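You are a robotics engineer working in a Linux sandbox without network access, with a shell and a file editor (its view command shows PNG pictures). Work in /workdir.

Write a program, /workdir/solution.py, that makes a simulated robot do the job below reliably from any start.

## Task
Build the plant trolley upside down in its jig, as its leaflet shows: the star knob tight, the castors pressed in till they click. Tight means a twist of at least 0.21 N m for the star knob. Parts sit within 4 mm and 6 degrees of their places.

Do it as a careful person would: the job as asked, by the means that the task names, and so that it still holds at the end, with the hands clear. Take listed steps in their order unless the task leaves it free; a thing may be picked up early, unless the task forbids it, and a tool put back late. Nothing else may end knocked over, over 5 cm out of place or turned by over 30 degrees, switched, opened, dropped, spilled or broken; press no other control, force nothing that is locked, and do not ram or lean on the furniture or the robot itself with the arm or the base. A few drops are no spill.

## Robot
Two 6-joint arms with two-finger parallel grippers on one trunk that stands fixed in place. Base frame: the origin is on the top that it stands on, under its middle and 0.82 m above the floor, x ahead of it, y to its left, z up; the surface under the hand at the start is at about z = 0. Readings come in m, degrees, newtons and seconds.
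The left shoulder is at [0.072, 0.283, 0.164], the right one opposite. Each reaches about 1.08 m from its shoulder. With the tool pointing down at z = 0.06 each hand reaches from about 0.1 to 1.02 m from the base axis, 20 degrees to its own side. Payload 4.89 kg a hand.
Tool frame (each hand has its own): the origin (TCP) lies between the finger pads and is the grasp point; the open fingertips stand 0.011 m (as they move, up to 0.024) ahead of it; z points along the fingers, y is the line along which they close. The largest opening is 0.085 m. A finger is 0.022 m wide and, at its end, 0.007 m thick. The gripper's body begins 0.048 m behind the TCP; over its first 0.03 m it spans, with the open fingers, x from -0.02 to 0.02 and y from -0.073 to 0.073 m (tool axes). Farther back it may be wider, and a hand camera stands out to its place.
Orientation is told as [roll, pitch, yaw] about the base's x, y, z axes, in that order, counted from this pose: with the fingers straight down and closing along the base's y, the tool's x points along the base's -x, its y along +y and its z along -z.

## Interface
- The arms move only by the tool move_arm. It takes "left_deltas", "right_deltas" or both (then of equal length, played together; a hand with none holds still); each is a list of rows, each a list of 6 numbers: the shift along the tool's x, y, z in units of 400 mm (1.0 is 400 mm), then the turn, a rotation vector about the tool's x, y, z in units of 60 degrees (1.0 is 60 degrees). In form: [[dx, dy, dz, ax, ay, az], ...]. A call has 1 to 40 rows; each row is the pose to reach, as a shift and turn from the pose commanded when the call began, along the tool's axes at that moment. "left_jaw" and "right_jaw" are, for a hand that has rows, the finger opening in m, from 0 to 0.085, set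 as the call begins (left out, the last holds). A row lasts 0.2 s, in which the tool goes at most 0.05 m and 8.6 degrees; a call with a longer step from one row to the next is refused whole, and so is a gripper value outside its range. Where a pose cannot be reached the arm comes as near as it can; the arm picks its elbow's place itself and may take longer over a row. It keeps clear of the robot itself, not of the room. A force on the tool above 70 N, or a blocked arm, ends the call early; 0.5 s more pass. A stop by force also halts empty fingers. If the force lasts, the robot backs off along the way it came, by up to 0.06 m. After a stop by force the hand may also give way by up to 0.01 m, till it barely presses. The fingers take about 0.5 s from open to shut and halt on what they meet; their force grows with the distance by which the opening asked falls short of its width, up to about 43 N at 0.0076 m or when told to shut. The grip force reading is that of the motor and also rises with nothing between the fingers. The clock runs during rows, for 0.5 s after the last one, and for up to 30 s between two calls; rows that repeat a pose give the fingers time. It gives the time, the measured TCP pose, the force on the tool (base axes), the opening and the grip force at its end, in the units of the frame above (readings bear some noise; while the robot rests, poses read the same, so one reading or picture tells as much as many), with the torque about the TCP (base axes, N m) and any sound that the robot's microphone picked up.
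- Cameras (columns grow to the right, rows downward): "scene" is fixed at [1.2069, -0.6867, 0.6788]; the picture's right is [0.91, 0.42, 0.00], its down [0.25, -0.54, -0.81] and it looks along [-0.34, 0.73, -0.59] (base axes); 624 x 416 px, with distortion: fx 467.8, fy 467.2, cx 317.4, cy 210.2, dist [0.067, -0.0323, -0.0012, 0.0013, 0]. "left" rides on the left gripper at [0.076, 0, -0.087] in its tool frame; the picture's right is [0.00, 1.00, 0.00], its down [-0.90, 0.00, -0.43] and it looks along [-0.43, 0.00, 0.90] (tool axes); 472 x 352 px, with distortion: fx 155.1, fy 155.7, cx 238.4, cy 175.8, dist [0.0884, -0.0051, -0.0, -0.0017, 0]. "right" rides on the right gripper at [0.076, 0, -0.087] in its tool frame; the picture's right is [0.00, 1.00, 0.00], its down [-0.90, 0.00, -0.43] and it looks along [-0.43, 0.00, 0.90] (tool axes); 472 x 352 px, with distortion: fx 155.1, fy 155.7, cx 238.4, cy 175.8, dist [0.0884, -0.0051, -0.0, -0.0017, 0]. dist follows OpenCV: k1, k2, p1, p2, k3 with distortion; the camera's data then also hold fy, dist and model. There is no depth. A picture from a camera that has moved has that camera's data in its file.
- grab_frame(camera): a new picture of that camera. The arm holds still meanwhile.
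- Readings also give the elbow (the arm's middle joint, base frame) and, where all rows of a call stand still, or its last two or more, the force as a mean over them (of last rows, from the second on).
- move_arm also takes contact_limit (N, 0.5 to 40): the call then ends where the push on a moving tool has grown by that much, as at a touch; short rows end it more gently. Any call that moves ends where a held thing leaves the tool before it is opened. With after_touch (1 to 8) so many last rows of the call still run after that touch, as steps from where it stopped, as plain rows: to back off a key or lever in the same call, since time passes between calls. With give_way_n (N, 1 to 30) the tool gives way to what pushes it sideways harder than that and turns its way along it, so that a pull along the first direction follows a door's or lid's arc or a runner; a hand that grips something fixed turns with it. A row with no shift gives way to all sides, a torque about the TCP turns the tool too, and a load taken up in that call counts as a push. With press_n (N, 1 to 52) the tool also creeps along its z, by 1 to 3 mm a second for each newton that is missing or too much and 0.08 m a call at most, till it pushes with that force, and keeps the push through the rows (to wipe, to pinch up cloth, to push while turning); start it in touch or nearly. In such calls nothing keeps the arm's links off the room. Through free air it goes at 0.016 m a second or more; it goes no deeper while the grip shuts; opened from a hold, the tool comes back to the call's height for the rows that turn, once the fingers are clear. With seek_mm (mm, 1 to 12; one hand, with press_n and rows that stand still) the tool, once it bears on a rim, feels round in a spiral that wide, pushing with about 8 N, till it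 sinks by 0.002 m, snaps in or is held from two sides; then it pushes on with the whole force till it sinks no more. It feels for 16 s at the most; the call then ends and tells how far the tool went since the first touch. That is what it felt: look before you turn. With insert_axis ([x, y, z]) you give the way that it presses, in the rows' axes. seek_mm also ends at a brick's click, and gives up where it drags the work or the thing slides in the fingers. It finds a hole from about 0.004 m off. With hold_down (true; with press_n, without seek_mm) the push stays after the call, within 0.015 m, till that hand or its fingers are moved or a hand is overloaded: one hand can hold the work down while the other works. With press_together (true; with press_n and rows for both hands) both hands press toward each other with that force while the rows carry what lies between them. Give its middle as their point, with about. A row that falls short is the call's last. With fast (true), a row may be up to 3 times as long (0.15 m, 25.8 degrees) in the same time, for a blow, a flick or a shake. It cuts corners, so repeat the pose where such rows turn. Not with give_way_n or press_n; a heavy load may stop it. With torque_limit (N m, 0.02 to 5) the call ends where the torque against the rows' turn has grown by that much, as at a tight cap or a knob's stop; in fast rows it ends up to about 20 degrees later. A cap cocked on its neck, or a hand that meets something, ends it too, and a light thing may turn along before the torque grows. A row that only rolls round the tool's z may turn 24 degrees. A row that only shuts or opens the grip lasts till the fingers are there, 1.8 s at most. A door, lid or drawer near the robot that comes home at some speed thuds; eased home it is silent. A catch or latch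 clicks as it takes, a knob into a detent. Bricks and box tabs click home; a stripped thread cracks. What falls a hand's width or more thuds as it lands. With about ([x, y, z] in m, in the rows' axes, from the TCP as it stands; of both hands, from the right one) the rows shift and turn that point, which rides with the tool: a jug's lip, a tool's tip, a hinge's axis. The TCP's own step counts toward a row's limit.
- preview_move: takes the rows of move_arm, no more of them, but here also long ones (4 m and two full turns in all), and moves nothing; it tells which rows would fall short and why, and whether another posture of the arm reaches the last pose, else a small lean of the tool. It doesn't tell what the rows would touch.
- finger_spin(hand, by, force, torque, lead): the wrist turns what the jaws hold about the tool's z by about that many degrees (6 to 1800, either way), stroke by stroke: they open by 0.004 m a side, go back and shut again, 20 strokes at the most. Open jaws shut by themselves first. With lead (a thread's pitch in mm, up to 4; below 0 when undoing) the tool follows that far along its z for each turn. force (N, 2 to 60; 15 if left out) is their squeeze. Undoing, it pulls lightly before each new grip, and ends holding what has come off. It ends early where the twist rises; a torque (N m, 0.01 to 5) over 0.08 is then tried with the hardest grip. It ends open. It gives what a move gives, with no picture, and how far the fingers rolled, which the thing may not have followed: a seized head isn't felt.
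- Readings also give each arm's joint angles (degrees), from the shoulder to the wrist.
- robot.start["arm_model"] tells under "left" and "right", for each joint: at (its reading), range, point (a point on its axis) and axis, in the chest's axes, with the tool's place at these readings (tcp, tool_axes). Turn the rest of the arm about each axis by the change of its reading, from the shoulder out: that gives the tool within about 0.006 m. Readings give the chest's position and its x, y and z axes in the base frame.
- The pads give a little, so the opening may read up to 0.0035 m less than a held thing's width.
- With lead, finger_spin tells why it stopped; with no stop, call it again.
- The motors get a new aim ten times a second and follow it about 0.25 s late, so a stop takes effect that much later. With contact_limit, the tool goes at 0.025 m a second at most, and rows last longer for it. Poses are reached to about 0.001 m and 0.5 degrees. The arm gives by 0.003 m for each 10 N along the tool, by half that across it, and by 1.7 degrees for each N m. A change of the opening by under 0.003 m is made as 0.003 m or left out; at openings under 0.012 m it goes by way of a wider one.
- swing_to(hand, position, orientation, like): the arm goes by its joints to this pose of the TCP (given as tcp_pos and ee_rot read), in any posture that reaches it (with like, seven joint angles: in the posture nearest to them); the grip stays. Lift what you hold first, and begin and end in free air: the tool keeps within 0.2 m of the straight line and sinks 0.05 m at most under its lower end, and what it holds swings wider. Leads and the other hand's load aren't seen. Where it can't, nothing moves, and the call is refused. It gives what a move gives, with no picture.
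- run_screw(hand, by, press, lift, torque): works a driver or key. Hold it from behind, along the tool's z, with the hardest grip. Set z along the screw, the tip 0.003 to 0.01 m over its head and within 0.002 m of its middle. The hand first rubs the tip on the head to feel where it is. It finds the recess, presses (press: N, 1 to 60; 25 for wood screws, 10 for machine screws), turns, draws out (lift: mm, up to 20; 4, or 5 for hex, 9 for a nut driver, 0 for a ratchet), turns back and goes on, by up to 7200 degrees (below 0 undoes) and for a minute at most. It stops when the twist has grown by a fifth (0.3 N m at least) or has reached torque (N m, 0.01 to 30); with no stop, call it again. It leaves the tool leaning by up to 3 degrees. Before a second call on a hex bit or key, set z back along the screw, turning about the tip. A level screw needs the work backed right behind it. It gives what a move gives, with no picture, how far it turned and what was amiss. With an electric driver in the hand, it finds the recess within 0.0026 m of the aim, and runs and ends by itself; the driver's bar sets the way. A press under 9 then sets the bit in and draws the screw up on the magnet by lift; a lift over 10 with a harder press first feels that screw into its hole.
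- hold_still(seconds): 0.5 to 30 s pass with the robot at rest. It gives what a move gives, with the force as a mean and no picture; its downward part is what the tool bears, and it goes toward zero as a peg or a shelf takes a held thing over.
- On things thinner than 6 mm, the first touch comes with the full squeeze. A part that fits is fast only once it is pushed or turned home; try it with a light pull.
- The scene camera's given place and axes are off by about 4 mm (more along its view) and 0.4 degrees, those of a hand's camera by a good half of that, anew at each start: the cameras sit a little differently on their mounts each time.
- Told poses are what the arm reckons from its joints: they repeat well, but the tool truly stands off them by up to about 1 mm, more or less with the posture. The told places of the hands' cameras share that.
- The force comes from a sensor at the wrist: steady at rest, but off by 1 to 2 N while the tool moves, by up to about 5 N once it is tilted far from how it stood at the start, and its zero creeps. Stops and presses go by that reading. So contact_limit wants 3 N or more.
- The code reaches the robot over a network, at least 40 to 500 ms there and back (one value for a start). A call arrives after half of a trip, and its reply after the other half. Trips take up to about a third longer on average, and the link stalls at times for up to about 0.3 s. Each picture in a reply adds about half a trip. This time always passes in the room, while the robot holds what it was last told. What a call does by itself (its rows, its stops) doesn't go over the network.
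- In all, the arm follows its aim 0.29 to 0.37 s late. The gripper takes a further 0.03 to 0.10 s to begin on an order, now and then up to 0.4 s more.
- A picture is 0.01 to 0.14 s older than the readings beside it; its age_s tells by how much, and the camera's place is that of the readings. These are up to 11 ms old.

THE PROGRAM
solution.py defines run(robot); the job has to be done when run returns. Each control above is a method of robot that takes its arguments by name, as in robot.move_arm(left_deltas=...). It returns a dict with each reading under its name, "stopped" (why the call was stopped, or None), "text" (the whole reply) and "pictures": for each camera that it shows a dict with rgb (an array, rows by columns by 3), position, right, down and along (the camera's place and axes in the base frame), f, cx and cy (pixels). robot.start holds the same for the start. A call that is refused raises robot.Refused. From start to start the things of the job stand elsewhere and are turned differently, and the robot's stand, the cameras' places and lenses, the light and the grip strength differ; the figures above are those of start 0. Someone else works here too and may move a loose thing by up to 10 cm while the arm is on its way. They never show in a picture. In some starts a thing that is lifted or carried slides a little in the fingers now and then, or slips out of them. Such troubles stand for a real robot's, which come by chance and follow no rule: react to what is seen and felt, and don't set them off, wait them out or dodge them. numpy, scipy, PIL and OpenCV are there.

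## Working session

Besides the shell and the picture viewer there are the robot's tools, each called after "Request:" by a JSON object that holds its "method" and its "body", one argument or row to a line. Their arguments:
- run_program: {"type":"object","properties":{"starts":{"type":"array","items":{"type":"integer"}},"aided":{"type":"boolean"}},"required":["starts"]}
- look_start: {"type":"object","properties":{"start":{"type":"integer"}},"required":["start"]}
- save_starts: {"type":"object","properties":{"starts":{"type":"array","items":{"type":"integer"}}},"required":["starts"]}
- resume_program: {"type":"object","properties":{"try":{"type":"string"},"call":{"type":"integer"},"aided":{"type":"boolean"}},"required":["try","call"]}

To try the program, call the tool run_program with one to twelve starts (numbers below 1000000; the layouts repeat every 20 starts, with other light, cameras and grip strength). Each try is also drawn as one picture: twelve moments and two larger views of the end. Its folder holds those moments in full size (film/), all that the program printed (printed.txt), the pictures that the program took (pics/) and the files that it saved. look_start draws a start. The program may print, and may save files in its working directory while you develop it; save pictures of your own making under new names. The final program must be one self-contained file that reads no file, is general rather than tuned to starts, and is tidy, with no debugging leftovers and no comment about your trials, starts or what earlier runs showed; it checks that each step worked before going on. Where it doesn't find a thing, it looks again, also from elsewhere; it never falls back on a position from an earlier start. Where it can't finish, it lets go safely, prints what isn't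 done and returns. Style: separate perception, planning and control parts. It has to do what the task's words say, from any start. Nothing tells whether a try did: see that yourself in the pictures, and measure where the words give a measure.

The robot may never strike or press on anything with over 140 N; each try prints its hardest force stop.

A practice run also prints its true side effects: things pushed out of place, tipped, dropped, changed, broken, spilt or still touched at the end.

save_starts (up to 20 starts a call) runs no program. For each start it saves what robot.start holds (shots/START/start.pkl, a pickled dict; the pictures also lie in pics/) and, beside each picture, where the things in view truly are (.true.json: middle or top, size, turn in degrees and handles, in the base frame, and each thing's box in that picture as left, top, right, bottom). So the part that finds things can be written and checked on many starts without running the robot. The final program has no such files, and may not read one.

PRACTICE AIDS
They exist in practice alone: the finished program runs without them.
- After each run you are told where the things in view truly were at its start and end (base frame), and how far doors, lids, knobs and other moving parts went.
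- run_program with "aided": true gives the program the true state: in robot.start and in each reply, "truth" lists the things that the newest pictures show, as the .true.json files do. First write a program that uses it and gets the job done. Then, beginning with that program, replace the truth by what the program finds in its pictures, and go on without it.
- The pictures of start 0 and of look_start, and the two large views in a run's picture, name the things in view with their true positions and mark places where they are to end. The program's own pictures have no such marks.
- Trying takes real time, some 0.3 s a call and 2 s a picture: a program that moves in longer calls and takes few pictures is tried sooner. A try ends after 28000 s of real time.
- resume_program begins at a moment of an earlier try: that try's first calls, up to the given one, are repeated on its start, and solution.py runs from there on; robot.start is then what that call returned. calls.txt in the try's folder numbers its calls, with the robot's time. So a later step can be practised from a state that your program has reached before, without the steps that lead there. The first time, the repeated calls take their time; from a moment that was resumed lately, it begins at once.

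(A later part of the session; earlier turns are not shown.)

```bash
cd /workdir && cat src/1_perception.py
```

```text
# ======================================================================================
# Perception
# ======================================================================================

FAINTEST_EDGE = 5.0             # grey levels a pixel
GREYS = {'white', 'steel', 'tyre', 'dark'}
BLEED = 0.4                     # pixels by which a light patch may look wider than it is


class View:
    """A picture with its camera's geometry and the things that stand in the camera's way."""

    def __init__(self, picture, mount=np.zeros(6), screens=(), side=None):
        self.rgb = cv2.GaussianBlur(np.asarray(picture['rgb'], np.float32)[..., :3], (0, 0), 0.6)
        left, _, right = np.linalg.svd(np.array([picture['right'], picture['down'], picture['along']]).T)
        self.told = np.eye(4)
        self.told[:3, :3], self.told[:3, 3] = left @ right, picture['position']
        self.focal = np.array([picture['f'], picture.get('fy', picture['f'])])
        self.centre = np.array([picture['cx'], picture['cy']])
        self.lens = np.array(picture.get('dist', np.zeros(5)), float)
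        self.screens, self.side = list(screens), side
        self.remount(mount)

    def remount(self, mount):
        self.pose = twisted(self.told, mount)

    def among(self, parts):
        """The same view, knowing that these parts may hide what lies behind them."""
        view = copy.copy(self)
        view.screens = self.screens + [(part.pose, part.kind.pieces) for part in parts]
        return view

    def balance(self, board):
        """Scales the colours so that the kit's board has its usual one."""
        grid = np.stack(np.meshgrid(np.linspace(-1, 1, 60), np.linspace(-1, 1, 60), [0]), -1).reshape(-1, 3)
        points = carried(board.pose, grid * BOARD.high)
        pixels = self.project(points)
        weights = self.shows(points) / length(points - place(self.pose), axis=1) ** 2
        colours = self.colours(pixels)
        weights *= colours[:, 2] > 1.04 * colours[:, 0]
        weights *= colours[:, 2] > 0.95 * colours[:, 1]
        if np.count_nonzero(weights) > 20:
            order = np.argsort(colours.sum(axis=1))
            share = np.cumsum(weights[order]) / weights.sum()
            lit = order[(share > 0.5) & (share <= 0.9) & (weights[order] > 0)]
            if len(lit):
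                scaled = self.rgb * (BOARD_COLOUR / np.median(colours[lit], axis=0)).astype(np.float32)
                clipped = np.clip((self.rgb - 235) / 15, 0, 1)
                self.rgb = scaled + clipped * (scaled.max(axis=-1, keepdims=True) - scaled)

    def flat(self, points):
        local = (points - place(self.pose)) @ self.pose[:3, :3]
        return local[..., :2] / np.maximum(local[..., 2:], 1e-3)

    def project(self, points):
        x, y = np.moveaxis(np.clip(self.flat(points), -2.5, 2.5), -1, 0)
        k1, k2, p1, p2, k3 = self.lens
        square = x * x + y * y
        bounded = np.minimum(square, 4.0)
        scale = 1 + bounded * (k1 + bounded * (k2 + bounded * k3))
        bent = [x * scale + 2 * p1 * x * y + p2 * (square + 2 * x * x),
                y * scale + p1 * (square + 2 * y * y) + 2 * p2 * x * y]
        return np.stack(bent, axis=-1) * self.focal + self.centre

    def colours(self, pixels, image=None):
        image = self.rgb if image is None else image
        flat = pixels.reshape(-1, 2).astype(np.float32)
        padded = np.vstack([flat, np.zeros((-len(flat) % 512 + 512, 2), np.float32)]).reshape(-1, 512, 2)
        values = cv2.remap(image, padded, None, cv2.INTER_LINEAR, borderMode=cv2.BORDER_REPLICATE)
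        return values.reshape(-1, 3)[:len(flat)].reshape(pixels.shape[:-1] + (3,))

    def shows(self, points):
        """Which points lie in the picture with nothing known in front of them."""
        pixels = self.project(points)
        seen = np.all((pixels > 3) & (pixels < np.array(self.rgb.shape[1::-1]) - 4), axis=-1)
        seen &= (points - place(self.pose)) @ self.pose[:3, 2] > 0.01
        for pose, pieces in self.screens:
            local, eye = carried(inverse(pose), points), place(inverse(pose) @ self.pose)
            for piece in pieces:
                if piece.solid:
                    seen &= ~crosses(local, eye, piece.planes, grow=0.001)
        return seen

    def silhouette(self, clouds):
        """Which pixels some convex solids cover."""
        covered = np.zeros(self.rgb.shape[:2], np.uint8)
        for cloud in clouds:
            ahead = cloud[np.abs(self.flat(cloud)).max(axis=1) < 2.5]
            if len(ahead):
                cv2.fillConvexPoly(covered, cv2.convexHull(self.project(ahead).round().astype(np.int32)), 1)
        return covered > 0

    def shows_well(self, kind, pose):
        """Whether the picture shows a whole part, and from above."""
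        steep = unit(place(self.pose) - place(pose))[2] > 0.65
        return steep and self.shows(carried(pose, 0.2 * kind.middle + 0.8 * cuboid(kind.low, kind.high))).all()


@dataclass
class Outline:
    """Samples of the edges that a part would show: points in its axes and normals in the picture."""
    points: np.ndarray
    normals: np.ndarray
    contrasts: np.ndarray
    owners: np.ndarray


def outline_of(view, kind, pose, spacing=1.5):
    eye = place(inverse(pose) @ view.pose)
    samples = [np.zeros((0, 9))]
    for number, piece in enumerate(kind.pieces):
        if piece.contrast is None or not piece.solid and abs(unit(eye - piece.cloud.mean(axis=0)) @ piece.normal) < 0.25:
            continue
        flat = view.flat(carried(pose, piece.cloud)) * view.focal
        order = cv2.convexHull(flat.astype(np.float32), returnPoints=False)[:, 0]
        order = np.r_[order, order[0]][::-1 if piece.hole else 1]
        run = np.r_[0, np.cumsum(length(np.diff(flat[order], axis=0), axis=1))]
        count = int(np.clip(run[-1] / spacing, 12, 160))
        steps = (np.arange(count) + 0.5) * run[-1] / count
        before, points, after = (np.stack([np.interp((steps + ahead) % run[-1], run, axis)
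                                           for axis in piece.cloud[order].T], axis=1) for ahead in (-0.7, 0, 0.7))
        along = unit(view.project(carried(pose, after)) - view.project(carried(pose, before)))
        seen = view.shows(carried(pose, points))
        for other in kind.pieces:
            if other.solid and other is not piece:
                blends = piece.solid and other.stuff == piece.stuff
                seen &= ~crosses(points, eye, other.planes, -0.0003, -1.0 if blends else 0.0)
        samples.append(np.c_[points, along[:, 1], -along[:, 0], np.tile(piece.contrast + (number,), (count, 1))][seen])
    samples = np.vstack(samples)
    return Outline(samples[:, :3], samples[:, 3:5], samples[:, 5:8], samples[:, 8].astype(int))


def edge_strength(view, pixels, outline):
    """How sharply the colour steps at these pixels (..., sample, 2) in the way the outline expects."""
    step = (view.colours(pixels - 0.7 * outline.normals) - view.colours(pixels + 0.7 * outline.normals)) / 1.4
    return np.where(outline.contrasts.any(axis=1), (step * outline.contrasts).sum(axis=-1), length(step, axis=-1))


def nearest_edges(view, pixels, outline, reach):
    """For each sample: how far along its normal the picture's edge lies, and how much to trust it."""
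    offsets = np.arange(-reach - 0.5, reach + 0.75, 0.5)
    strength = edge_strength(view, pixels + offsets[:, None, None] * outline.normals, outline)
    strength *= 200 / (view.colours(pixels).mean(axis=-1) + 50)
    inner, before, after = strength[1:-1], strength[:-2], strength[2:]
    peaks = np.where((inner >= before) & (inner >= after), inner, 0)
    best = (peaks * np.exp(-0.5 * (offsets[1:-1, None] / reach) ** 2)).argmax(axis=0), np.arange(len(pixels))
    bend = np.minimum(before[best] - 2 * inner[best] + after[best], -1e-6)
    gaps = offsets[1:-1][best[0]] + 0.25 * np.clip((before[best] - after[best]) / bend, -1, 1)
    return gaps, np.clip((peaks[best] - 0.6 * FAINTEST_EDGE) / (1.4 * FAINTEST_EDGE), 0, 1)


def tints(colours):
    """Lightness, and how warm and how green the colours are for it."""
    red, green, blue = np.moveaxis(colours, -1, 0)
    light = (red + green + blue) / 3 + 1
    return light, (red - blue) / light, (green - (red + blue) / 2) / light


def looks_like(stuff, colours):
    """Which colours could be this stuff, in light or shade."""
    light, warm, verdant = tints(colours)
    plain = (verdant < 0.12) & (warm < 0.2)
    return {'green': verdant > 0.09,
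            'wood': (warm > -0.1) & (verdant < 0.15),
            'white': (verdant < 0.12) & (warm < 0.13) & (light > 80),
            'steel': plain,
            'tyre': plain & (light > 45),
            'dark': plain & (light < 125),
            'paper': (warm > -0.08) & (warm < 0.3) & (np.abs(verdant) < 0.08) & (light > 80),
            None: light > 0}[stuff]


def stands_out_as(stuff, colours):
    """How much, from 0 to 1, the colours are this stuff rather than board, wood or shadow."""
    light, warm, verdant = tints(colours)
    grey = np.minimum.reduce([(0.1 - verdant) / 0.04, (0.15 - warm) / 0.08, (warm + 0.23) / 0.07])
    return np.clip({'green': (verdant - 0.1) / 0.1,
                    'wood': np.minimum((warm - 0.05) / 0.1, (0.15 - verdant) / 0.05),
                    'white': np.minimum(grey, (light - 100) / 80),
                    'steel': np.minimum(grey, (light - 70) / 50),
                    'tyre': np.minimum(grey, (light - 40) / 80),
                    'dark': np.minimum(grey, (140 - light) / 40),
                    'grey': grey,
                    'shade': np.minimum((140 - light) / 60, (0.15 - verdant) / 0.05)}[stuff], 0, 1)


def right_stuff(view, kind, pixels, outline):
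    """Which samples have their piece's colour on its side of the outline."""
    colours = view.colours(pixels - 2.0 * outline.normals)
    right = np.zeros(len(pixels), bool)
    for number in np.unique(outline.owners):
        own = outline.owners == number
        right[own] = looks_like(kind.pieces[number].stuff, colours[own])
    return right


def fit(views, kind, guess, spread, pivot=None, reaches=(3.0, 2.0, 2.0, 1.5)):
    """Moves a pose till the part's outline lies on the pictures' edges, allowing for light that bleeds over them.

    spread tells how far the pose may be off, as three shifts and three turns along the pivot's axes.
    Returns the pose and the share of the outline that the pictures bear out.
    """
    pivot = frame(*place(guess)) if pivot is None else pivot
    held = inverse(pivot) @ guess
    scale = np.r_[spread[:3], np.radians(spread[3:])]
    state = np.zeros(7)
    for reach in reaches:
        pose = twisted(pivot, state[:6] * scale) @ held
        nudged = twisted(pivot, (state[:6] + 0.01 * np.eye(6)) * scale) @ held
        slopes, gaps, trust, tinted, shares = [], [], [], [], []
        for view in views:
            outline = outline_of(view, kind, pose)
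            pixels = view.project(carried(pose, outline.points))
            moves = ((view.project(carried(nudged, outline.points)) - pixels) * outline.normals).sum(axis=-1).T / 0.01
            inner, outer = (view.colours(pixels + way * outline.normals).mean(axis=-1) for way in (-2.5, 2.5))
            bleed = BLEED * np.tanh((inner - outer) / 50)
            pixels += state[6] * bleed[:, None] * outline.normals
            found = nearest_edges(view, pixels, outline, reach)
            slopes.append(np.c_[moves, bleed])
            gaps.append(found[0])
            trust.append(found[1])
            tinted.append(right_stuff(view, kind, pixels, outline))
            shares.append(1 / np.maximum(np.bincount(outline.owners)[outline.owners], 12) ** 0.7)
        slopes, gaps, trust, tinted, shares = map(np.concatenate, (slopes, gaps, trust, tinted, shares))
        if len(gaps) < 10:
            return guess, 0.0
        step = np.zeros(7)
        for _ in range(5):
            weights = trust / (1 + ((gaps - slopes @ step) / (0.3 * reach)) ** 2) ** 2
            step = np.linalg.solve(slopes.T * weights @ slopes + np.eye(7), slopes.T * weights @ gaps - state)
        state += step
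    leeway = 0.7 + 0.0005 * views[0].focal[0] / length(place(guess) - place(views[0].pose))
    borne_out = trust * tinted * (np.abs(gaps - slopes @ step) < leeway)
    return twisted(pivot, state[:6] * scale) @ held, float(np.average(borne_out, weights=shares))


def sweep(view, kind, guess, radius, yaws=(0,), axes=np.eye(3)[:2]):
    """The pose near a guess, shifted along two axes and turned about the vertical, with the strongest edges."""
    pitch = max(length(place(guess) - place(view.pose)) / view.focal[0], radius / 12)
    steps = np.arange(-np.ceil(radius / pitch), np.ceil(radius / pitch) + 1) * pitch
    shifts = np.stack(np.meshgrid(steps, steps), axis=-1).reshape(-1, 2) @ axes
    best, best_pose = -np.inf, guess
    for yaw in yaws:
        pose = shifted(frame(yaw=yaw) @ shifted(guess, -place(guess)), place(guess))
        outline = outline_of(view, kind, pose, spacing=2.5)
        if len(outline.points) >= 8:
            strength = edge_strength(view, view.project(carried(pose, outline.points) + shifts[:, None]), outline)
            score = np.tanh(strength / (4 * FAINTEST_EDGE)).mean(axis=1)
            if score.max() > best:
                best, best_pose = score.max(), shifted(pose, shifts[score.argmax()])
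    return best_pose


def top_view(view, pose, half, pitch):
    """The picture laid onto a level rectangle, with the points that its pixels stand for."""
    xs, ys = (np.arange(-extent, extent, pitch) for extent in half[:2])
    grid = np.stack(np.meshgrid(xs, ys, [0.0], indexing='ij'), axis=-1)[:, :, 0]
    points = carried(pose, grid.reshape(-1, 3)).reshape(grid.shape)
    return view.colours(view.project(points)), points


def find_sheet(view, likeness, sheet, spots, turns, margin):
    """Where a flat rectangle has the most likeness just inside its edges and the least just outside."""
    middle, half = (sheet.high + sheet.low) / 2, (sheet.high - sheet.low) / 2
    grid = np.array(list(itertools.product(np.linspace(-1, 1, 12), np.linspace(-1, 1, 12), [0])))
    border = grid[np.abs(grid).max(axis=1) == 1]
    image = cv2.GaussianBlur(np.dstack([likeness] * 3).astype(np.float32), (0, 0), 1.5)
    image[[0, -1]] = image[:, [0, -1]] = 0.5
    best, pose = 0.25, None
    for turn in turns:
        within, beyond = (view.colours(view.project(carried(turn, middle + border * (half + way)) + spots[:, None]), image)
                          for way in (-margin, margin))
        score = (within - beyond)[..., 0].mean(axis=1)
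        if score.max() > best:
            best, pose = score.max(), shifted(turn, spots[score.argmax()])
    return None if pose is None else Part(sheet, fit_sheet([view], sheet, pose))


def fit_sheet(views, sheet, guess):
    return fit(views, sheet, guess, (0.01, 0.01, 0, 0, 0, 2), reaches=(12.0, 8.0, 5.0, 3.0, 2.0))[0]


def find_board(view):
    """The kit's board, cool-coloured on the warm table, or None."""
< truncated lines 287-294 >
...he board, or None."""
    shifts = np.array(list(itertools.product(np.arange(-0.2, 0.01, 0.01), np.arange(-0.4, 0.4, 0.01), [0.0])))
    spots = carried(board.pose, shifts + BOARD.low * (1, 0, 1))
    turns = [frame(yaw=heading(board.pose) + yaw, pitch=LEAFLET_SLOPE) for yaw in range(-9, 10, 3)]
    return find_sheet(view, looks_like('paper', view.rgb), LEAFLET, spots, turns, 0.012)


def likely_spots(view, board, patch, height, most):
    """Points at a height over the board where the picture shows a patch of some stuff, the clearest first."""
    stuff, size, _ = patch
    pitch = 0.002
    image, points = top_view(view, shifted(board.pose, UP * height), BOARD.high + 0.12, pitch)
    shown = view.shows(points.reshape(-1, 3)).reshape(points.shape[:2])
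    likeness = (stands_out_as(stuff, image) * shown).astype(np.float32)
    centre, surround = (cv2.GaussianBlur(likeness, (0, 0), share * size / pitch) for share in (0.3, 0.6))
    clearness = (centre - surround) * shown * (unit(place(view.pose) - points)[..., 2] > 0.6)
    peaks = (clearness > 0.04) & (clearness == cv2.dilate(clearness, np.ones((9, 9))))
    return points[peaks][np.argsort(-clearness[peaks])][:most]


LEVEL_SPREAD = (0.005, 0.005, 0, 0, 0, 6)
LEAST_MATCH, SURE_MATCH = 0.5, 0.7


def recognise(view, kind, guess, radius):
    """The part standing upright with its middle near a guess, turned any way, and how well the picture bears it out."""
    middle = kind.middle * (1, 1, 0)
    span = 1 if kind.turns is ROUND else 360 // len(kind.turns)
    tries = []
    for yaw in range(0, span, 12):
        pose = frame(*place(guess), yaw=yaw) @ frame(*-middle) @ frame(pitch=kind.droop)
        tries.append(fit([view], kind, sweep(view, kind, pose, radius), LEVEL_SPREAD, reaches=(2.5, 1.5)))
    tries.sort(key=lambda found: -found[1])
    return max((fit([view], kind, pose, LEVEL_SPREAD) for pose, _ in tries[:4]), key=lambda found: found[1])


def sight(view, part, world, radius=0.006):
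    """Brings a resting part's pose up to date from a picture. Tells whether it is there."""
    view, edges = view.among(world.near(part.middle, part)), part.kind.edges(part.pose)
    yaws = range(-32, 33, 8) if edges is KNOB else (0,)
    pose, match = fit([view], edges, sweep(view, edges, part.pose, radius, yaws), LEVEL_SPREAD)
    if match > LEAST_MATCH:
        part.pose = pose
    return match > LEAST_MATCH


def sight_seat(view, seat, world):
    """A seat's pose, brought up to date from the part that carries it and from the hole in that part."""
    sight(view, seat.base, world, 0.004)
    if seat.kind in (GUARD, SOCKET):
        hole = shifted(seat.pose, -UP * place(seat.offset)[2])
        found, match = fit([view.among(world.near(place(hole), seat.base))], HOLE, hole, LEVEL_SPREAD)
        if match > LEAST_MATCH:
            return shifted(seat.pose, place(found) - place(hole))
    return seat.pose


def stuff_maps(view, kind, world):
    """For each stuff of a kind: how much each pixel speaks for it (1) or against it (-1); 0 where a look-alike is known."""
    stuffs = set(kind.appearance.stuffs)
    alike = {None} | stuffs | (GREYS if stuffs & GREYS else set())
    known = view.silhouette(carried(pose, piece.cloud) for pose, pieces in view.among(world.things()).screens
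                            for piece in pieces if piece.solid and piece.stuff in alike)
    if 'wood' in stuffs:
        known |= ~view.silhouette([world.board.cloud])
    known[[0, -1]] = known[:, [0, -1]] = True
    maps = {stuff: np.where(known, 0.0, 2 * stands_out_as(stuff, view.rgb) - 1) for stuff in stuffs}
    return {stuff: cv2.GaussianBlur(image.astype(np.float32), (0, 0), 1.0) for stuff, image in maps.items()}


def stray_spots(views, kind, world, near, radius):
    """Points where the pictures show a kind's colours on nothing known, the clearest and the nearest first."""
    pitch, size = 0.003, np.sort(kind.high - kind.low)[1]
    plane = np.stack(np.meshgrid(*(np.arange(-half, half, pitch) for half in BOARD.high[:2] + 0.08), [0], indexing='ij'), -1)[:, :, 0]
    layers = np.array([carried(world.board.pose, plane + UP * height) for height in 0.3 * size + np.array([0, 0.012, 0.024])])
    total, count = np.zeros((2,) + layers.shape[:3], np.float32)
    for view in views:
        likeness = np.clip(np.max(list(stuff_maps(view, kind, world).values()), axis=0) + 0.5, 0, 1)
        shown = view.shows(layers.reshape(-1, 3)).reshape(count.shape) & (unit(place(view.pose) - layers)[..., 2] > 0.6)
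        total += shown * view.colours(view.project(layers), np.dstack([likeness] * 3))[..., 0] ** 3
        count += shown
    clearness = np.array([cv2.GaussianBlur(layer, (0, 0), 0.25 * size / pitch) - cv2.GaussianBlur(layer, (0, 0), 0.7 * size / pitch)
                          for layer in total / (count + 0.5)])
    clearness /= 1 + (length((layers - near)[..., :2], axis=-1) / radius) ** 2 + (layers[..., 2] - world.floor) / 0.2
    best = clearness.max(axis=0)
    peaks = np.argwhere((best > 0.02) & (best == cv2.dilate(best, np.ones((13, 13)))))
    return [layers[clearness[:, i, j].argmax(), i, j] for i, j in sorted(peaks, key=lambda peak: -best[tuple(peak)])]


def coverage(views, maps, kind, poses):
    """For each pose, how well the part's silhouettes would cover its colours in the pictures."""
    look, total = kind.appearance, 0.0
    points = carried(poses, look.points)
    for view, images in zip(views, maps):
        to_eye = np.einsum('ij,ijk->ik', place(view.pose) - points.mean(axis=1), poses[:, :3, :3])
        areas = look.areas[(to_eye @ look.DIRECTIONS.T).argmax(axis=1)]
        pixels = view.project(points).astype(np.float32)
        for stuff, image in images.items():
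            own = look.stuffs == stuff
            total += (cv2.remap(image, pixels[:, own].copy(), None, cv2.INTER_LINEAR) * areas[:, own]).sum(axis=1)
    return total / len(views)


def climb(score, pivot, spread, count):
    """Scatters poses round a pivot and lets each climb a score; the weaker ones drop out. Returns the rest, best first."""
    random = np.random.default_rng(0)
    spread = np.r_[spread[:3], np.radians(spread[3:])]
    poses = twisted(pivot, random.normal(size=(count, 6)) * spread)
    scores = score(poses)
    for step in range(48):
        stride = np.minimum(spread, [0.005] * 3 + [0.3 * (step % 2)] * 3) * 0.95 ** step
        tried = twisted(poses, random.normal(size=(len(poses), 6)) * stride)
        gains = score(tried) - scores
        poses[gains > 0], scores = tried[gains > 0], scores + np.maximum(gains, 0)
        if step % 8 == 7:
            best = np.argsort(-scores)[:int(0.65 * len(scores))]
            poses, scores = poses[best], scores[best]
    return poses


def distinct(poses, kind, most):
    """The first poses that are clearly turned against each other."""
    kept = []
    for pose in poses:
        alike = turned(pose, kind.turns)[:, :3, :3]
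        if len(kept) < most and all(np.einsum('ijk,jk->i', alike, other[:3, :3]).max() < 2.9 for other in kept):
            kept.append(pose)
    return kept


def settled(kind, pose, world):
    """A measured pose, set right by what is under the part: level if it nearly is, and bearing on the nearest support."""
    if kind is WASHER and pose[2, 2] < 0:
        pose = pose @ frame(*2 * kind.middle, roll=180)
    if abs(pose[2, 2]) > 0.993 and kind is not CROSS_BEAM:
        pose = frame(*carried(pose, [kind.middle])[0], heading(pose), roll=180 * (pose[2, 2] < 0)) @ frame(*-kind.middle)
    cloud = carried(pose, kind.cloud)
    gaps = [cloud[:, 2] - world.ground(cloud)]
    for thing in world.near(place(pose)):
        gap = cloud[:, 2] - thing.cloud[:, 2].max()
        gaps.append(gap[(gap > -0.003) & (thing.box.distance(cloud - np.outer(gap + 0.001, UP)) < 0)])
    least = np.concatenate(gaps).min()
    return shifted(pose, -least * UP) if least < 0.003 else pose


def find_tumbled(views, kind, point, world):
    """The part that lies near a point, any way up, as (pose, match)."""
    maps = [stuff_maps(view, kind, world) for view in views]
    things = world.near(point)
    views = [view.among(things) for view in views]
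    boxes = [thing.box for thing in things if thing.kind is not CASTOR and thing.box.distance(point) < length(kind.high - kind.low)]
    centred = frame(*-kind.middle)

    def likelihood(poses):
        """Its colours count for a pose, and reaching into the ground or, unless it stands in a hole, into things against it."""
        clouds = carried(poses, kind.appearance.points[:40])
        sunk = [world.ground(clouds) - clouds[..., 2]] + [-box.distance(clouds) * (poses[:, 2, 2:3] < 0.99) for box in boxes]
        return coverage(views, maps, kind, poses) - np.clip(np.max(sunk, axis=(0, 2)) - 0.002, 0, None) / 0.02

    shift = max(0.008, (kind.high - kind.low).max() / 7)
    swarm = climb(lambda poses: likelihood(poses @ centred), frame(*point), (shift, shift, 0.008, kind.tumbles, kind.tumbles, 170), 1500)
    found = [fit(views, kind.whole, pose, (0.004, 0.004, 0.004, 10, 10, 10), pose @ inverse(centred), (4.0, 3.0, 2.0, 2.0, 1.5))
             for pose in distinct(swarm @ centred, kind, 16)]
    scores = likelihood(np.array([pose for pose, _ in found]))
    DEBUG[:] = sorted([(item[1], score, item[0]) for item, score in zip(found, scores)], key=lambda r: -r[0] - r[1])
    best = (scores + [match for _, match in found]).argmax()
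    return settled(kind, found[best][0], world), found[best][1] * (scores[best] > 0.1)


DEBUG = []


def find_held(view, tool, load):
    """How a part lies in the fingers: as it was taken, or slid and tipped between the pads. Gives (hold, slid)."""
    kind, pivot = load.part.kind, tool @ frame(z=0.015)
    edges = kind.edges(tool @ load.hold)
    pose, match = fit([view], edges, tool @ load.hold, (0.001, 0.002, 0.0003, 0.2, 0.5, 0.3), pivot, (4.0, 3.0, 2.0, 1.5))
    found = [(match, pose if match > LEAST_MATCH else tool @ load.hold, False)]
    if match < 0.85:
        down = -tool[2, :3] * (1, 0, 1)
        for slide, tip in itertools.product((0, -0.004, 0.003, 0.006, 0.01, 0.014, 0.018, 0.022, 0.026), (0, -6, 6, -14, 14, -25, 25, -38, 38)):
            guess = pivot @ frame(*down * slide, pitch=tip) @ inverse(pivot) @ found[0][1]
            if Part(kind, guess).box.distance(place(tool @ frame(z=0.02))) < 0.004:
                pose, match = fit([view], edges, guess, (0.001, 0.001, 0.002, 0.2, 5, 0.3), pivot)
                found.append((match - 0.15 if match > LEAST_MATCH + 0.05 else 0.0, pose, True))
    DEBUG[:] = found
    _, pose, slid = max(found, key=lambda item: item[0])
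    return inverse(tool) @ pose, slid


def find_beams(views, world):
    """Beams that lie flat, known by their pairs of holes, as (pose, match)."""
    holes = []
    for view in views:
        for spot in likely_spots(view, world.board, HOLE.patches[0], HOLE.stands, 16):
            pose, match = fit([view], HOLE, sweep(view, HOLE, frame(*spot), 0.004), LEVEL_SPREAD)
            if match > LEAST_MATCH and all(length(place(pose) - hole) > 0.01 for hole in holes):
                holes.append(place(pose))
    guesses = [frame(*(a + b) / 2, yaw=np.degrees(np.arctan2(*(b - a)[1::-1])))
               for a, b in itertools.combinations(holes, 2) if abs(length(a - b) - 2 * HOLE_PITCH) < 0.012]
    return [max((fit([view], STUDDED_BEAM, guess, LEVEL_SPREAD) for view in views
                 if view.shows(carried(guess, circle(HOLE_PITCH, count=2))).any()), key=lambda found: found[1])
            for guess in guesses]


def find_parts(views, kind, world):
    """All upright parts of a kind that the pictures agree on, as (pose, match), the best first."""
    if kind is CROSS_BEAM:
        return sorted((item for item in find_beams(views, world) if item[1] > SURE_MATCH), key=lambda item: -item[1])
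    found = []
    for view, patch in itertools.product(views, kind.patches):
        for spot in likely_spots(view, world.board, patch, kind.stands + patch[2], 12):
            if any(match > 0.85 and Part(kind, pose).box.distance(spot) < 0 for pose, match in found):
                continue
            pose, match = recognise(view, kind, frame(*spot[:2], world.floor + kind.stands), 0.3 * patch[1])
            if match > LEAST_MATCH and view.shows_well(kind, pose):
                matches = [match] + [fit([other], kind, sweep(other, kind, pose, 0.003), LEVEL_SPREAD)[1]
                                     for other in views if other is not view and other.shows_well(kind, pose)]
                found.append((pose, sum(matches) / (len(matches) + 0.15)))
    return sorted((item for item in found if item[1] > LEAST_MATCH), key=lambda item: -item[1])


def find_marks(views, world):
    """Round holes at the heights where the kit has them, as (kind, pose)."""
    marks = []
    for kind, view in itertools.product((SOCKET, GUARD, HOLE), views):
        patch = kind.patches[0]
        for spot in likely_spots(view, world.board, patch, kind.stands + patch[2], 10):
            if all(length(spot - place(pose)) > 0.025 for _, pose in marks):
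                pose, match = recognise(view, kind, frame(*spot[:2], world.floor + kind.stands), 0.3 * patch[1])
                if match > 0.85 and view.shows_well(kind, pose):
                    marks.append((SOCKET if kind is SOCKET else HOLE, pose))
    return marks


def calibrate(views, marks):
    """How a hand's camera truly sits on its mount, from round marks that it saw from several sides."""
    mount = np.zeros(6)
    spread = np.r_[[0.003] * 3, [np.radians(0.25)] * 3]
    points = np.array([place(pose) for _, pose in marks])
    for radius in (0.008, 0.002):
        sightings = []
        for view, (number, (kind, _)) in itertools.product(views, enumerate(marks)):
            view.remount(mount)
            guess = frame(*points[number])
            around = carried(guess, circle(0.02, count=8))
            if view.shows(around).all() and unit(place(view.pose) - points[number])[2] > 0.7:
                pose, match = fit([view], kind, sweep(view, kind, guess, radius), LEVEL_SPREAD)
                if match > 0.65:
                    sightings.append((view, number, view.project(place(pose))))

        def misses(values):
            moved = points + np.c_[values[6:].reshape(-1, 2), np.zeros(len(points))] * 0.01
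            errors = [values]
            for view, number, pixel in sightings:
                view.remount(values[:6] * spread)
                errors.append((view.project(moved[number]) - pixel) / 0.3)
            return np.concatenate(errors)

        solved = least_squares(misses, np.r_[mount / spread, np.zeros(2 * len(points))], loss='soft_l1', f_scale=1.5)
        mount = solved.x[:6] * spread
        points[:, :2] += solved.x[6:].reshape(-1, 2) * 0.01
    for view in views:
        view.remount(mount)
    return mount, len(sightings), float(np.median(np.abs(solved.fun[len(solved.x):])) * 0.3 if sightings else np.inf)
```

```bash
cd /workdir && sed -n 283,298p src/1_perception.py; cat src/2_planning.py
```

```text
def find_board(view):
    """The kit's board, cool-coloured on the warm table, or None."""
    cool = (view.rgb[..., 2] - view.rgb[..., 0]) / (view.rgb.mean(axis=-1) + 1)
    spots = itertools.product(np.arange(0.4, 1.1, 0.015), np.arange(-0.4, 0.4, 0.015), [BOARD_THICKNESS])
    turns = [frame(yaw=yaw) for yaw in range(-12, 13, 3)]
    return find_sheet(view, np.clip(1 + cool / 0.4, 0, 1), BOARD, np.array(list(spots)), turns, 0.015)


def find_leaflet(view, board):
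    """The leaflet that leans behind the board, or None."""
    shifts = np.array(list(itertools.product(np.arange(-0.2, 0.01, 0.01), np.arange(-0.4, 0.4, 0.01), [0.0])))
    spots = carried(board.pose, shifts + BOARD.low * (1, 0, 1))
    turns = [frame(yaw=heading(board.pose) + yaw, pitch=LEAFLET_SLOPE) for yaw in range(-9, 10, 3)]
    return find_sheet(view, looks_like('paper', view.rgb), LEAFLET, spots, turns, 0.012)


# ======================================================================================
# Planning
# ======================================================================================

SIDES = ('left', 'right')
LEANS = (0, 4, 8, 12, 16, 20, 23, 25, 27, 30, 33)
ROW_SHIFT, ROW_TURN = 0.04, 8.0
FINGER_PLAY = 0.014             # how much wider than a part the fingers open
LINK_HEIGHT = 0.06              # that the arm keeps over the table
MOVE_COST = 4.0                 # of setting a part down on its way, in units of strain
EASY_COST = 25.0                # under which a plan is taken without seeking a longer one


class ArmModel:
    """The links of one arm, for telling whether it reaches a pose and where they lie then."""

    def __init__(self, start, side):
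        model = start['arm_model'][side]
        chest = np.array(start['chest axes'])
        points = np.array(model['point']) @ chest + start['chest position']
        axes = np.array(model['axis']) @ chest
        self.base = points[0]
        self.upper, self.fore = (length(np.cross(points[b] - points[a], axes[1])) for a, b in ((1, 3), (3, 4)))
        self.offset = (points[5] - points[0]) @ axes[1]
        self.wrist = abs((points[6] - points[5]) @ axes[5])
        self.tool = abs((np.array(model['tcp']) - model['point'][5]) @ model['axis'][6])
        widest = np.radians(model['range'][3][1])
        self.span = np.sqrt(self.upper ** 2 + self.fore ** 2 - 2 * self.upper * self.fore * np.cos(widest))
        self.most_roll = model['range'][6][1]

    def solve(self, poses):
        """For each pose: reach to spare, bearing, wrist roll, and spheres (x, y, z, radius) around the links."""
        along = poses[:, :3, 2]
        hub = place(poses) - self.tool * along
        out = hub - self.base
        bearing = np.arctan2(out[:, 1], out[:, 0]) - np.arcsin(np.clip(self.offset / length(out[:, :2], axis=1), -1, 1))
        ahead = np.c_[np.cos(bearing), np.sin(bearing), np.zeros(len(poses))]
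        across = np.cross(UP, ahead)
        neck = unit(np.cross(along, across))
        knuckle = hub - self.wrist * neck
        wrist = knuckle - self.offset * across
        stretch = length(wrist - self.base, axis=1)
        rise = np.arcsin((wrist - self.base)[:, 2] / stretch) + np.arccos(np.clip(
            (self.upper ** 2 + stretch ** 2 - self.fore ** 2) / (2 * self.upper * stretch), -1, 1))
        elbow = self.base + self.upper * (np.cos(rise)[:, None] * ahead + np.sin(rise)[:, None] * UP)
        front = -poses[:, :3, 0]
        roll = np.degrees(np.arctan2((np.cross(front, neck) * along).sum(axis=1), (front * neck).sum(axis=1)))
        inward = np.sign(self.offset) * across
        links = [(elbow + 0.02 * inward, elbow + 0.14 * inward, 0.058, 4),
                 (elbow + 0.007 * inward, wrist + 0.007 * inward, 0.039, 18),
                 (wrist, knuckle, 0.041, 6), (knuckle, hub, 0.041, 4), (hub, hub + 0.084 * along, 0.04, 4)]
        spheres = [np.c_[a + (b - a) * share, np.full(len(poses), radius)]
                   for a, b, radius, count in links for share in np.linspace(0, 1, count)]
        return self.span - stretch, np.degrees(bearing), roll, np.stack(spheres, axis=1)


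def gripper_spheres(opening):
    """Spheres (x, y, z, radius) round the gripper, its fingertips as far out as when they close on something."""
    tip, gap = fingertip_reach(opening - FINGER_PLAY), opening / 2
    finger = [(x, gap + y, tip, 0.0) for x in (-PAD_WIDTH / 2, PAD_WIDTH / 2) for y in (0.0, 0.007)]
    finger += [(0.0, gap + 0.0035, tip - 0.0035, 0.0035)] + [(x, gap + 0.008, tip - 0.018, 0.008) for x in (-0.004, 0.004)]
    finger += [(0.0, gap + 0.015, tip - 0.038, 0.015), (0.0, 0.053, -0.063, 0.02)]
    body = [(0, 0, -0.085, 0.04), (0, 0, -0.125, 0.04), CAMERA_IN_TOOL + (0.025,)]
    return np.vstack([finger, np.array(finger) * (1, -1, 1, 1), body])


def load_spheres(load):
    kind = load.part.kind
    points = cuboid(kind.low, kind.high, ((kind.high - kind.low) / 0.02).astype(int) + 2)
    return np.c_[carried(load.hold, points), np.zeros(len(points))]


def leaning(yaw, lean=0.0, towards=0.0):
    """A tool pose at the origin, the fingers leaning out of the vertical towards a heading."""
    return frame(yaw=towards, pitch=-lean) @ frame(yaw=yaw - towards) @ FINGERS_DOWN


def look_pose(work):
    """The pose from which the hand's camera shows the spot where the fingers are to work."""
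    look = work @ frame(x=-0.04, z=-0.07)
    look[..., 2, 3] = np.maximum(look[..., 2, 3], work[..., 2, 3] + 0.045)
    return look


def way_out(tool, part, width):
    """The shift that takes open fingers clear of a part: upwards, but along the faces of the pads."""
    way = unit(UP - tool[2, 1] * tool[:3, 1])
    lowest = (carried(tool, gripper_spheres(width + FINGER_PLAY)[:4, :3]) @ way).min()
    return way * ((part.cloud @ way).max() - lowest + 0.01)


@dataclass
class Grip:
    """A tool pose in a part's axes. With a plain one, from above and across its y, the part can be fitted."""
    pose: np.ndarray
    width: float
    cost: float
    plain: bool


@functools.cache
def plain_grips(kind):
    grips, deepest = [], max(depth for _, depth in kind.grasps)
    for (spot, depth), lean, way, yaw in itertools.product(kind.grasps, LEANS, (1, -1), (0, 180)):
        if lean or way > 0:
            slope = np.radians(lean)
            aside = max(PAD_WIDTH / 2 - kind.bite / max(np.tan(slope), 1e-6), 0.0) * np.cos(slope)
            tip = frame(spot + way * aside, kind.middle[1], PAD_WIDTH / 2 * np.sin(slope) - depth)
            grips.append(Grip(tip @ leaning(yaw, way * lean) @ frame(z=-fingertip_reach(kind.width)), kind.width,
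                              600 * (deepest - depth), plain=kind is not KNOB or not lean))
    return grips


@functools.cache
def pinch_grips(kind):
    """Grips from all round each of a kind's pinches, where no wider bit of the part comes between the pads."""
    grips, points = [], surface_points(kind.pieces)[0]
    holds = ((0.0, 0.011, 1.0), (0.0, 0.006, 1.5), (0.0, 0.003, 3.0), (0.006, 0.004, 3.0), (-0.006, 0.004, 3.0))
    for (pinch, width), pitch, yaw, (aside, past, cost) in itertools.product(kind.pinches, ROUND, (0, 180), holds):
        tip = pinch @ frame(pitch=pitch) @ frame(x=aside, z=past, yaw=yaw)
        x, y, z = carried(inverse(tip), points).T
        covered = (np.abs(x) < PAD_WIDTH / 2 + 0.0015) & (z < 0.0015)
        if np.abs(y[covered]).max() < width / 2 + 0.0008 and z[covered].min() > -0.06:
            grips.append(Grip(tip @ frame(z=-fingertip_reach(width)), width, cost, plain=False))
    return grips


@dataclass
class Transfer:
    """One hand's way to take a part, turned about its z, and to put it somewhere."""
    cost: float
    side: str
    part: Part
    turn: float
    grip: Grip
    target: Seat

    @property
    def pick(self):
        return self.part.pose @ frame(yaw=self.turn) @ self.grip.pose


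class Planner:
    def __init__(self, start, world):
        self.arms = {side: ArmModel(start, side) for side in SIDES}
        self.world = world

    def margins(self, side, poses, opening, without=None, load=None):
        """For each pose, what is to spare: reach, wrist roll, room for the links and room for the hand."""
        arm = self.arms[side]
        reach, _, roll, links = arm.solve(poses)
        link_room = (np.minimum(self.world.leaflet.box.distance(links[..., :3]), links[..., 2] - LINK_HEIGHT) - links[..., 3]).min(axis=1)
        spheres = np.vstack([gripper_spheres(opening)] + ([load_spheres(load)] if load else []))
        centres = carried(poses, spheres[:, :3])
        hand_room = (centres[..., 2] - self.world.ground(centres) - spheres[:, 3]).min(axis=1)
        for box in [thing.box for thing in self.world.things(without)]:
            near = (box.distance(place(poses)) < 0.2) & (reach > -0.01)
            hand_room[near] = np.minimum(hand_room[near], (box.distance(centres[near]) - spheres[:, 3]).min(axis=1))
        return reach, arm.most_roll - np.abs(roll), link_room, hand_room

    def strain(self, side, poses, opening, without=None):
        """How ill each pose suits the arm; infinite where it can't be taken."""
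        reach, roll, link_room, hand_room = self.margins(side, poses, opening, without)
        possible = (reach > 0.002) & (roll > 2) & (link_room > -0.015) & (hand_room > 0)
        tight = sum(weight * np.exp(-np.maximum(margin, -0.02) / scale) for margin, weight, scale in (
            (reach, 3, 0.006), (roll, 3, 3.0), (link_room, 10, 0.011), (hand_room, 2, 0.003)))
        lean = np.degrees(np.arccos(np.clip(-poses[:, 2, 2], -1, 1)))
        return np.where(possible, tight + lean / 20 + 4 * np.maximum(-poses[:, 2, 0], 0) + 4 * np.abs(poses[:, 2, 1]), np.inf)

    def work_strain(self, side, part, poses, grips, leeway=0.001, most_slant=0.22):
        """The same for holding a part at each pose by each grip, where the fingers may stop short by some leeway."""
        tools = poses[:, None] @ np.array([grip.pose for grip in grips])
        upward = tools[..., 2, :3]
        fair = (upward[..., 2] < -0.47) & (upward[..., 0] > -0.67) & (np.abs(upward[..., 1]) < most_slant)
        strains = np.full(fair.shape, np.inf)
        widths = np.array([grip.width for grip in grips])
        for width in np.unique(widths):
            chosen = fair & (widths == width)
            work = tools[chosen]
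            strain = np.zeros(len(work))
            for weight, stage in ((1.0, shifted(work, leeway * UP)), (0.3, shifted(work, (part.kind.travel + 0.012) * UP)), (0.3, look_pose(work))):
                left = np.isfinite(strain)
                if left.any():
                    strain[left] += weight * self.strain(side, stage[left], width + FINGER_PLAY, part)
            strains[chosen] = strain
        return strains

    def put_strain(self, side, part, seat, grips):
        """For each of a seat's turns and each grip, the strain of putting a part there."""
        strains = self.work_strain(side, part, turned(seat.pose, seat.turns), grips, 0.004 if seat.final else 0.001)
        return np.where([grip.plain or not seat.final for grip in grips], strains, np.inf)

    def pick_strain(self, side, part, grips):
        """For each of a part's turns and each grip, the strain of taking it, which is more where that failed before."""
        poses = turned(part.pose, part.kind.turns)
        strains = self.work_strain(side, part, poses, grips, most_slant=0.6) + [grip.cost for grip in grips]
        tools = poses[:, None] @ np.array([grip.pose for grip in grips])
        for failed in part.failed:
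            strains += 8 * np.exp(5 * (np.abs(tools[..., :3, 1] @ failed[:3, 1]) + tools[..., :3, 2] @ failed[:3, 2] - 2))
        return strains

    def free_spots(self, without, room, apart):
        """Points on the board with nothing within some room, the freest first and some way apart."""
        steps = [np.arange(room - half, half - room + 1e-6, 0.025) for half in BOARD.high[:2]]
        spots = carried(self.world.board.pose, list(itertools.product(*steps, [0.0])))
        gaps = np.min([thing.box.distance(spots + 0.01 * UP) for thing in self.world.things(without)], axis=0)
        chosen = []
        for index in np.argsort(-gaps)[:np.count_nonzero(gaps > room)]:
            if all(length(spots[index] - spot) > apart for spot in chosen):
                chosen.append(spots[index])
        return chosen

    def stops(self, part, rests, apart):
        """Where a part may be left on its way: on free spots of the board, a castor also in an empty socket."""
        kind, board, stops = part.kind, self.world.board, []
        for (roll, pitch), spot in itertools.product(rests, self.free_spots(part, 0.05, apart)):
            rest = frame(roll=roll, pitch=pitch)
            rest = shifted(rest, -carried(rest, [kind.middle])[0] * (1, 1, 0) - UP * carried(rest, kind.cloud)[:, 2].min())
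            span = 360 if (roll + pitch) % 180 else 360 // len(kind.turns)
            stops += [Seat(kind, board, inverse(board.pose) @ frame(*spot, yaw) @ rest, final=False) for yaw in range(0, span, 30)]
        for socket in self.world.all(SOCKET) if kind is CASTOR else ():
            if socket.fitted and all(length(place(other.pose) - place(socket.pose)) > 0.01 for other in self.world.all(CASTOR) if other is not part):
                stops += [Seat(kind, socket, frame(yaw=yaw), final=False) for yaw in range(0, 360, 30)]
        return stops

    def onward(self, part, seat, stops, grips):
        """For the seat and each stop: the least cost of getting a part that is left there into the seat."""
        costs = np.array([grip.cost for grip in grips])
        strains = np.array([[self.put_strain(side, part, target, grips).min(axis=0) for side in SIDES] for target in [seat] + stops])
        left = np.r_[0.0, np.full(len(stops), np.inf)]
        for _ in range(6):
            in_hand = (strains + left[:, None, None]).min(axis=0)
            left[1:] = MOVE_COST + (strains[1:] + costs + in_hand).min(axis=(1, 2))
        return left, strains + left[:, None, None]

    def choices(self, part):
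        """Ever wider choices of stops and grips: none, upright for changing hands, and lying for turning it over."""
        kind = part.kind
        yield [], plain_grips(kind)
        yield self.stops(part, [rest for rest in kind.rests if not any(rest)], 0.03), plain_grips(kind)
        yield self.stops(part, kind.rests, 0.09), plain_grips(kind) + pinch_grips(kind)

    def transfer(self, parts, seat):
        """The first move of the easiest way to bring one of the parts into a seat, or None."""
        options = []
        for stops, grips in self.choices(parts[0]):
            targets = [seat] + stops
            left, totals = self.onward(parts[0], seat, stops, grips)
            for part, (number, side) in itertools.product(parts, enumerate(SIDES)):
                picks = self.pick_strain(side, part, grips)
                index = (picks.min(axis=0) + totals[:, number].min(axis=0)).argmin()
                grip, stop = grips[index], totals[:, number, index].argmin()
                cost, turn, target_turn = self.least_roll(side, part, targets[stop], grip, picks[:, index])
                options.append(Transfer(cost + left[stop], side, part, turn, grip, targets[stop].turned(target_turn)))
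            if min(option.cost for option in options) < EASY_COST:
                break
        return min((option for option in options if np.isfinite(option.cost)), key=lambda option: option.cost, default=None)

    def least_roll(self, side, part, target, grip, picks):
        """The cost and the turns at both ends of a move, taking those that roll the wrist least."""
        first, second = (self.arms[side].solve(turned(pose, turns) @ grip.pose)[2]
                         for pose, turns in ((part.pose, part.kind.turns), (target.pose, target.turns)))
        costs = (picks + np.abs(first) / 600)[:, None] + self.put_strain(side, part, target, [grip]).T + np.abs(first[:, None] - second) / 300
        pick, put = np.unravel_index(costs.argmin(), costs.shape)
        return costs.min(), part.kind.turns[pick], target.turns[put]

    def target(self, side, load, seat):
        """Where to put a part as it lies in the fingers now, or None."""
        part, options = load.part, []
        grip = Grip(inverse(load.hold), load.width, 0.0, plain=load.doubts < 2)
        for stops, grips in self.choices(part):
            for target, left in zip([seat] + stops, self.onward(part, seat, stops, grips)[0]):
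                costs = self.put_strain(side, part, target, [grip])[:, 0] + left
                options.append((costs.min(), target.turned(target.turns[costs.argmin()])))
            cost, target = min(options, key=lambda option: option[0])
            if cost < EASY_COST:
                break
        return target if np.isfinite(cost) and load.doubts < 4 else None

    def drag(self, part):
        """How shut fingers can draw a part towards free room: the side, the tool's pose on its top and the shift; or None."""
        cloud, boxes = part.cloud, [thing.box for thing in self.world.near(part.middle, part)]
        top = cloud[cloud[:, 2] > cloud[:, 2].max() - 0.002].mean(axis=0)
        inward = unit((place(self.world.board.pose) - top) * (1, 1, 0))
        shift = max(circle(0.03, count=16), key=lambda way: 0.1 * way @ inward + sum(
            min([box.distance(cloud + share * way).min() for box in boxes] + [0.03]) for share in (0.2, 0.6, 1.0)))
        options = []
        for side in SIDES:
            poses = self.fan(side, top, ROUND) @ frame(z=-fingertip_reach(0.0))
            strains = sum(self.strain(side, shifted(poses, way), 0.0, part) for way in (0.002 * UP, shift + 0.002 * UP, 0.03 * UP))
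            options.append((strains.min(), side, poses[strains.argmin()]))
        strain, side, pose = min(options, key=lambda option: option[0])
        return (side, pose, shift) if np.isfinite(strain) else None

    def fan(self, side, point, yaws):
        """Tool poses at a point, with the fingers leaning more and more away from the shoulder."""
        bearing = np.degrees(np.arctan2(*(point - self.arms[side].base)[1::-1]))
        return np.array([frame(*point) @ leaning(heading(self.world.board.pose) + yaw, lean, bearing) for yaw in yaws for lean in LEANS])

    def viewpoints(self, side, point, yaws, offset):
        """For each yaw that allows one, the easiest pose at some offset from a point; and what they cost together."""
        poses, cost = [], 0.0
        for yaw in yaws:
            fan = np.concatenate([self.fan(side, point, [yaw]) @ frame(*offset) @ frame(z=-back) for back in (0, 0.03)])
            strains = self.strain(side, fan, FULL_OPENING) + np.repeat((0, 2), len(LEANS))
            cost += min(strains.min(), 30)
            poses += [fan[strains.argmin()]] if np.isfinite(strains.min()) else []
        return poses, cost

    def park(self, side):
        """A pose over the board's end, out of the other hand's way."""
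        corner = (BOARD.low[0] + 0.06, np.sign(self.arms[side].base[1]) * (BOARD.high[1] - 0.04), 0.19)
        return frame(*carried(self.world.board.pose, [corner])[0]) @ FINGERS_DOWN

    def between(self, side, start, goal):
        """Poses along the straight way to a goal, turning the way round that the wrist allows."""
        ends = np.array([start, goal])
        _, bearing, roll, _ = self.arms[side].solve(ends)
        axis = np.cross(-UP, ends[:, :3, 2])
        leans = unit(axis) * np.arcsin(np.clip(length(axis, axis=1, keepdims=True), 0, 1))
        upright = Rotation.from_rotvec(-leans).as_matrix() @ ends[:, :3, :3] @ FINGERS_DOWN[:3, :3]
        yaws = bearing + roll + wrapped(np.array([heading(turn) for turn in upright]) - bearing - roll)
        turn = np.hypot(yaws[1] - yaws[0], 0.0) + np.degrees(length(leans[1] - leans[0]))
        count = int(np.ceil(max(length(place(goal) - place(start)) / ROW_SHIFT, turn / ROW_TURN, 1e-6)))
        shares = np.arange(1, count + 1)[:, None] / count
        poses = np.array([frame(yaw=yaw) @ FINGERS_DOWN for yaw in yaws[0] + (yaws[1] - yaws[0]) * shares[:, 0]])
        poses[:, :3, :3] = Rotation.from_rotvec(leans[0] + (leans[1] - leans[0]) * shares).as_matrix() @ poses[:, :3, :3]
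        return shifted(poses, place(start) + (place(goal) - place(start)) * shares)

    def route(self, side, start, goal, opening, load=None):
        """Poses that lead to a goal, passing as low as leaves room all round."""
        without = load.part if load else None
        at_ends = [margin.min() for margin in self.margins(side, np.array([start, goal]), opening, without, load)]
        wanted = np.minimum((0.004, 1.0, 0.03, 0.02), np.array(at_ends) - 0.001)
        best, choice = np.inf, None
        for height, along_tool in itertools.product(np.arange(min(start[2, 3], goal[2, 3]), 0.45, 0.02), (True, False)):
            corners = [start]
            for end in (start, goal):
                way = end[:3, 2] / end[2, 2] if along_tool else UP
                corners += [shifted(end, (height - end[2, 3]) * way)] if end[2, 3] < height - 0.005 else []
            legs = [self.between(side, a, b) for a, b in zip(corners, corners[1:] + [goal])]
            poses = np.concatenate([np.concatenate([leg, leg[-1:]]) for leg in legs])[:-1]
            fine = np.concatenate([poses, shifted(poses, (place(np.concatenate([[start], poses[:-1]])) - place(poses)) / 2)])
            least = np.array([margin.min() for margin in self.margins(side, fine, opening, without, load)])
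            lack = np.maximum(wanted - least, 0) @ (3.0, 0.001, 1.0, 2.0)
            if lack < best - 0.001:
                best, choice = lack, poses
            if best < 0.001:
                break
        return choice
```

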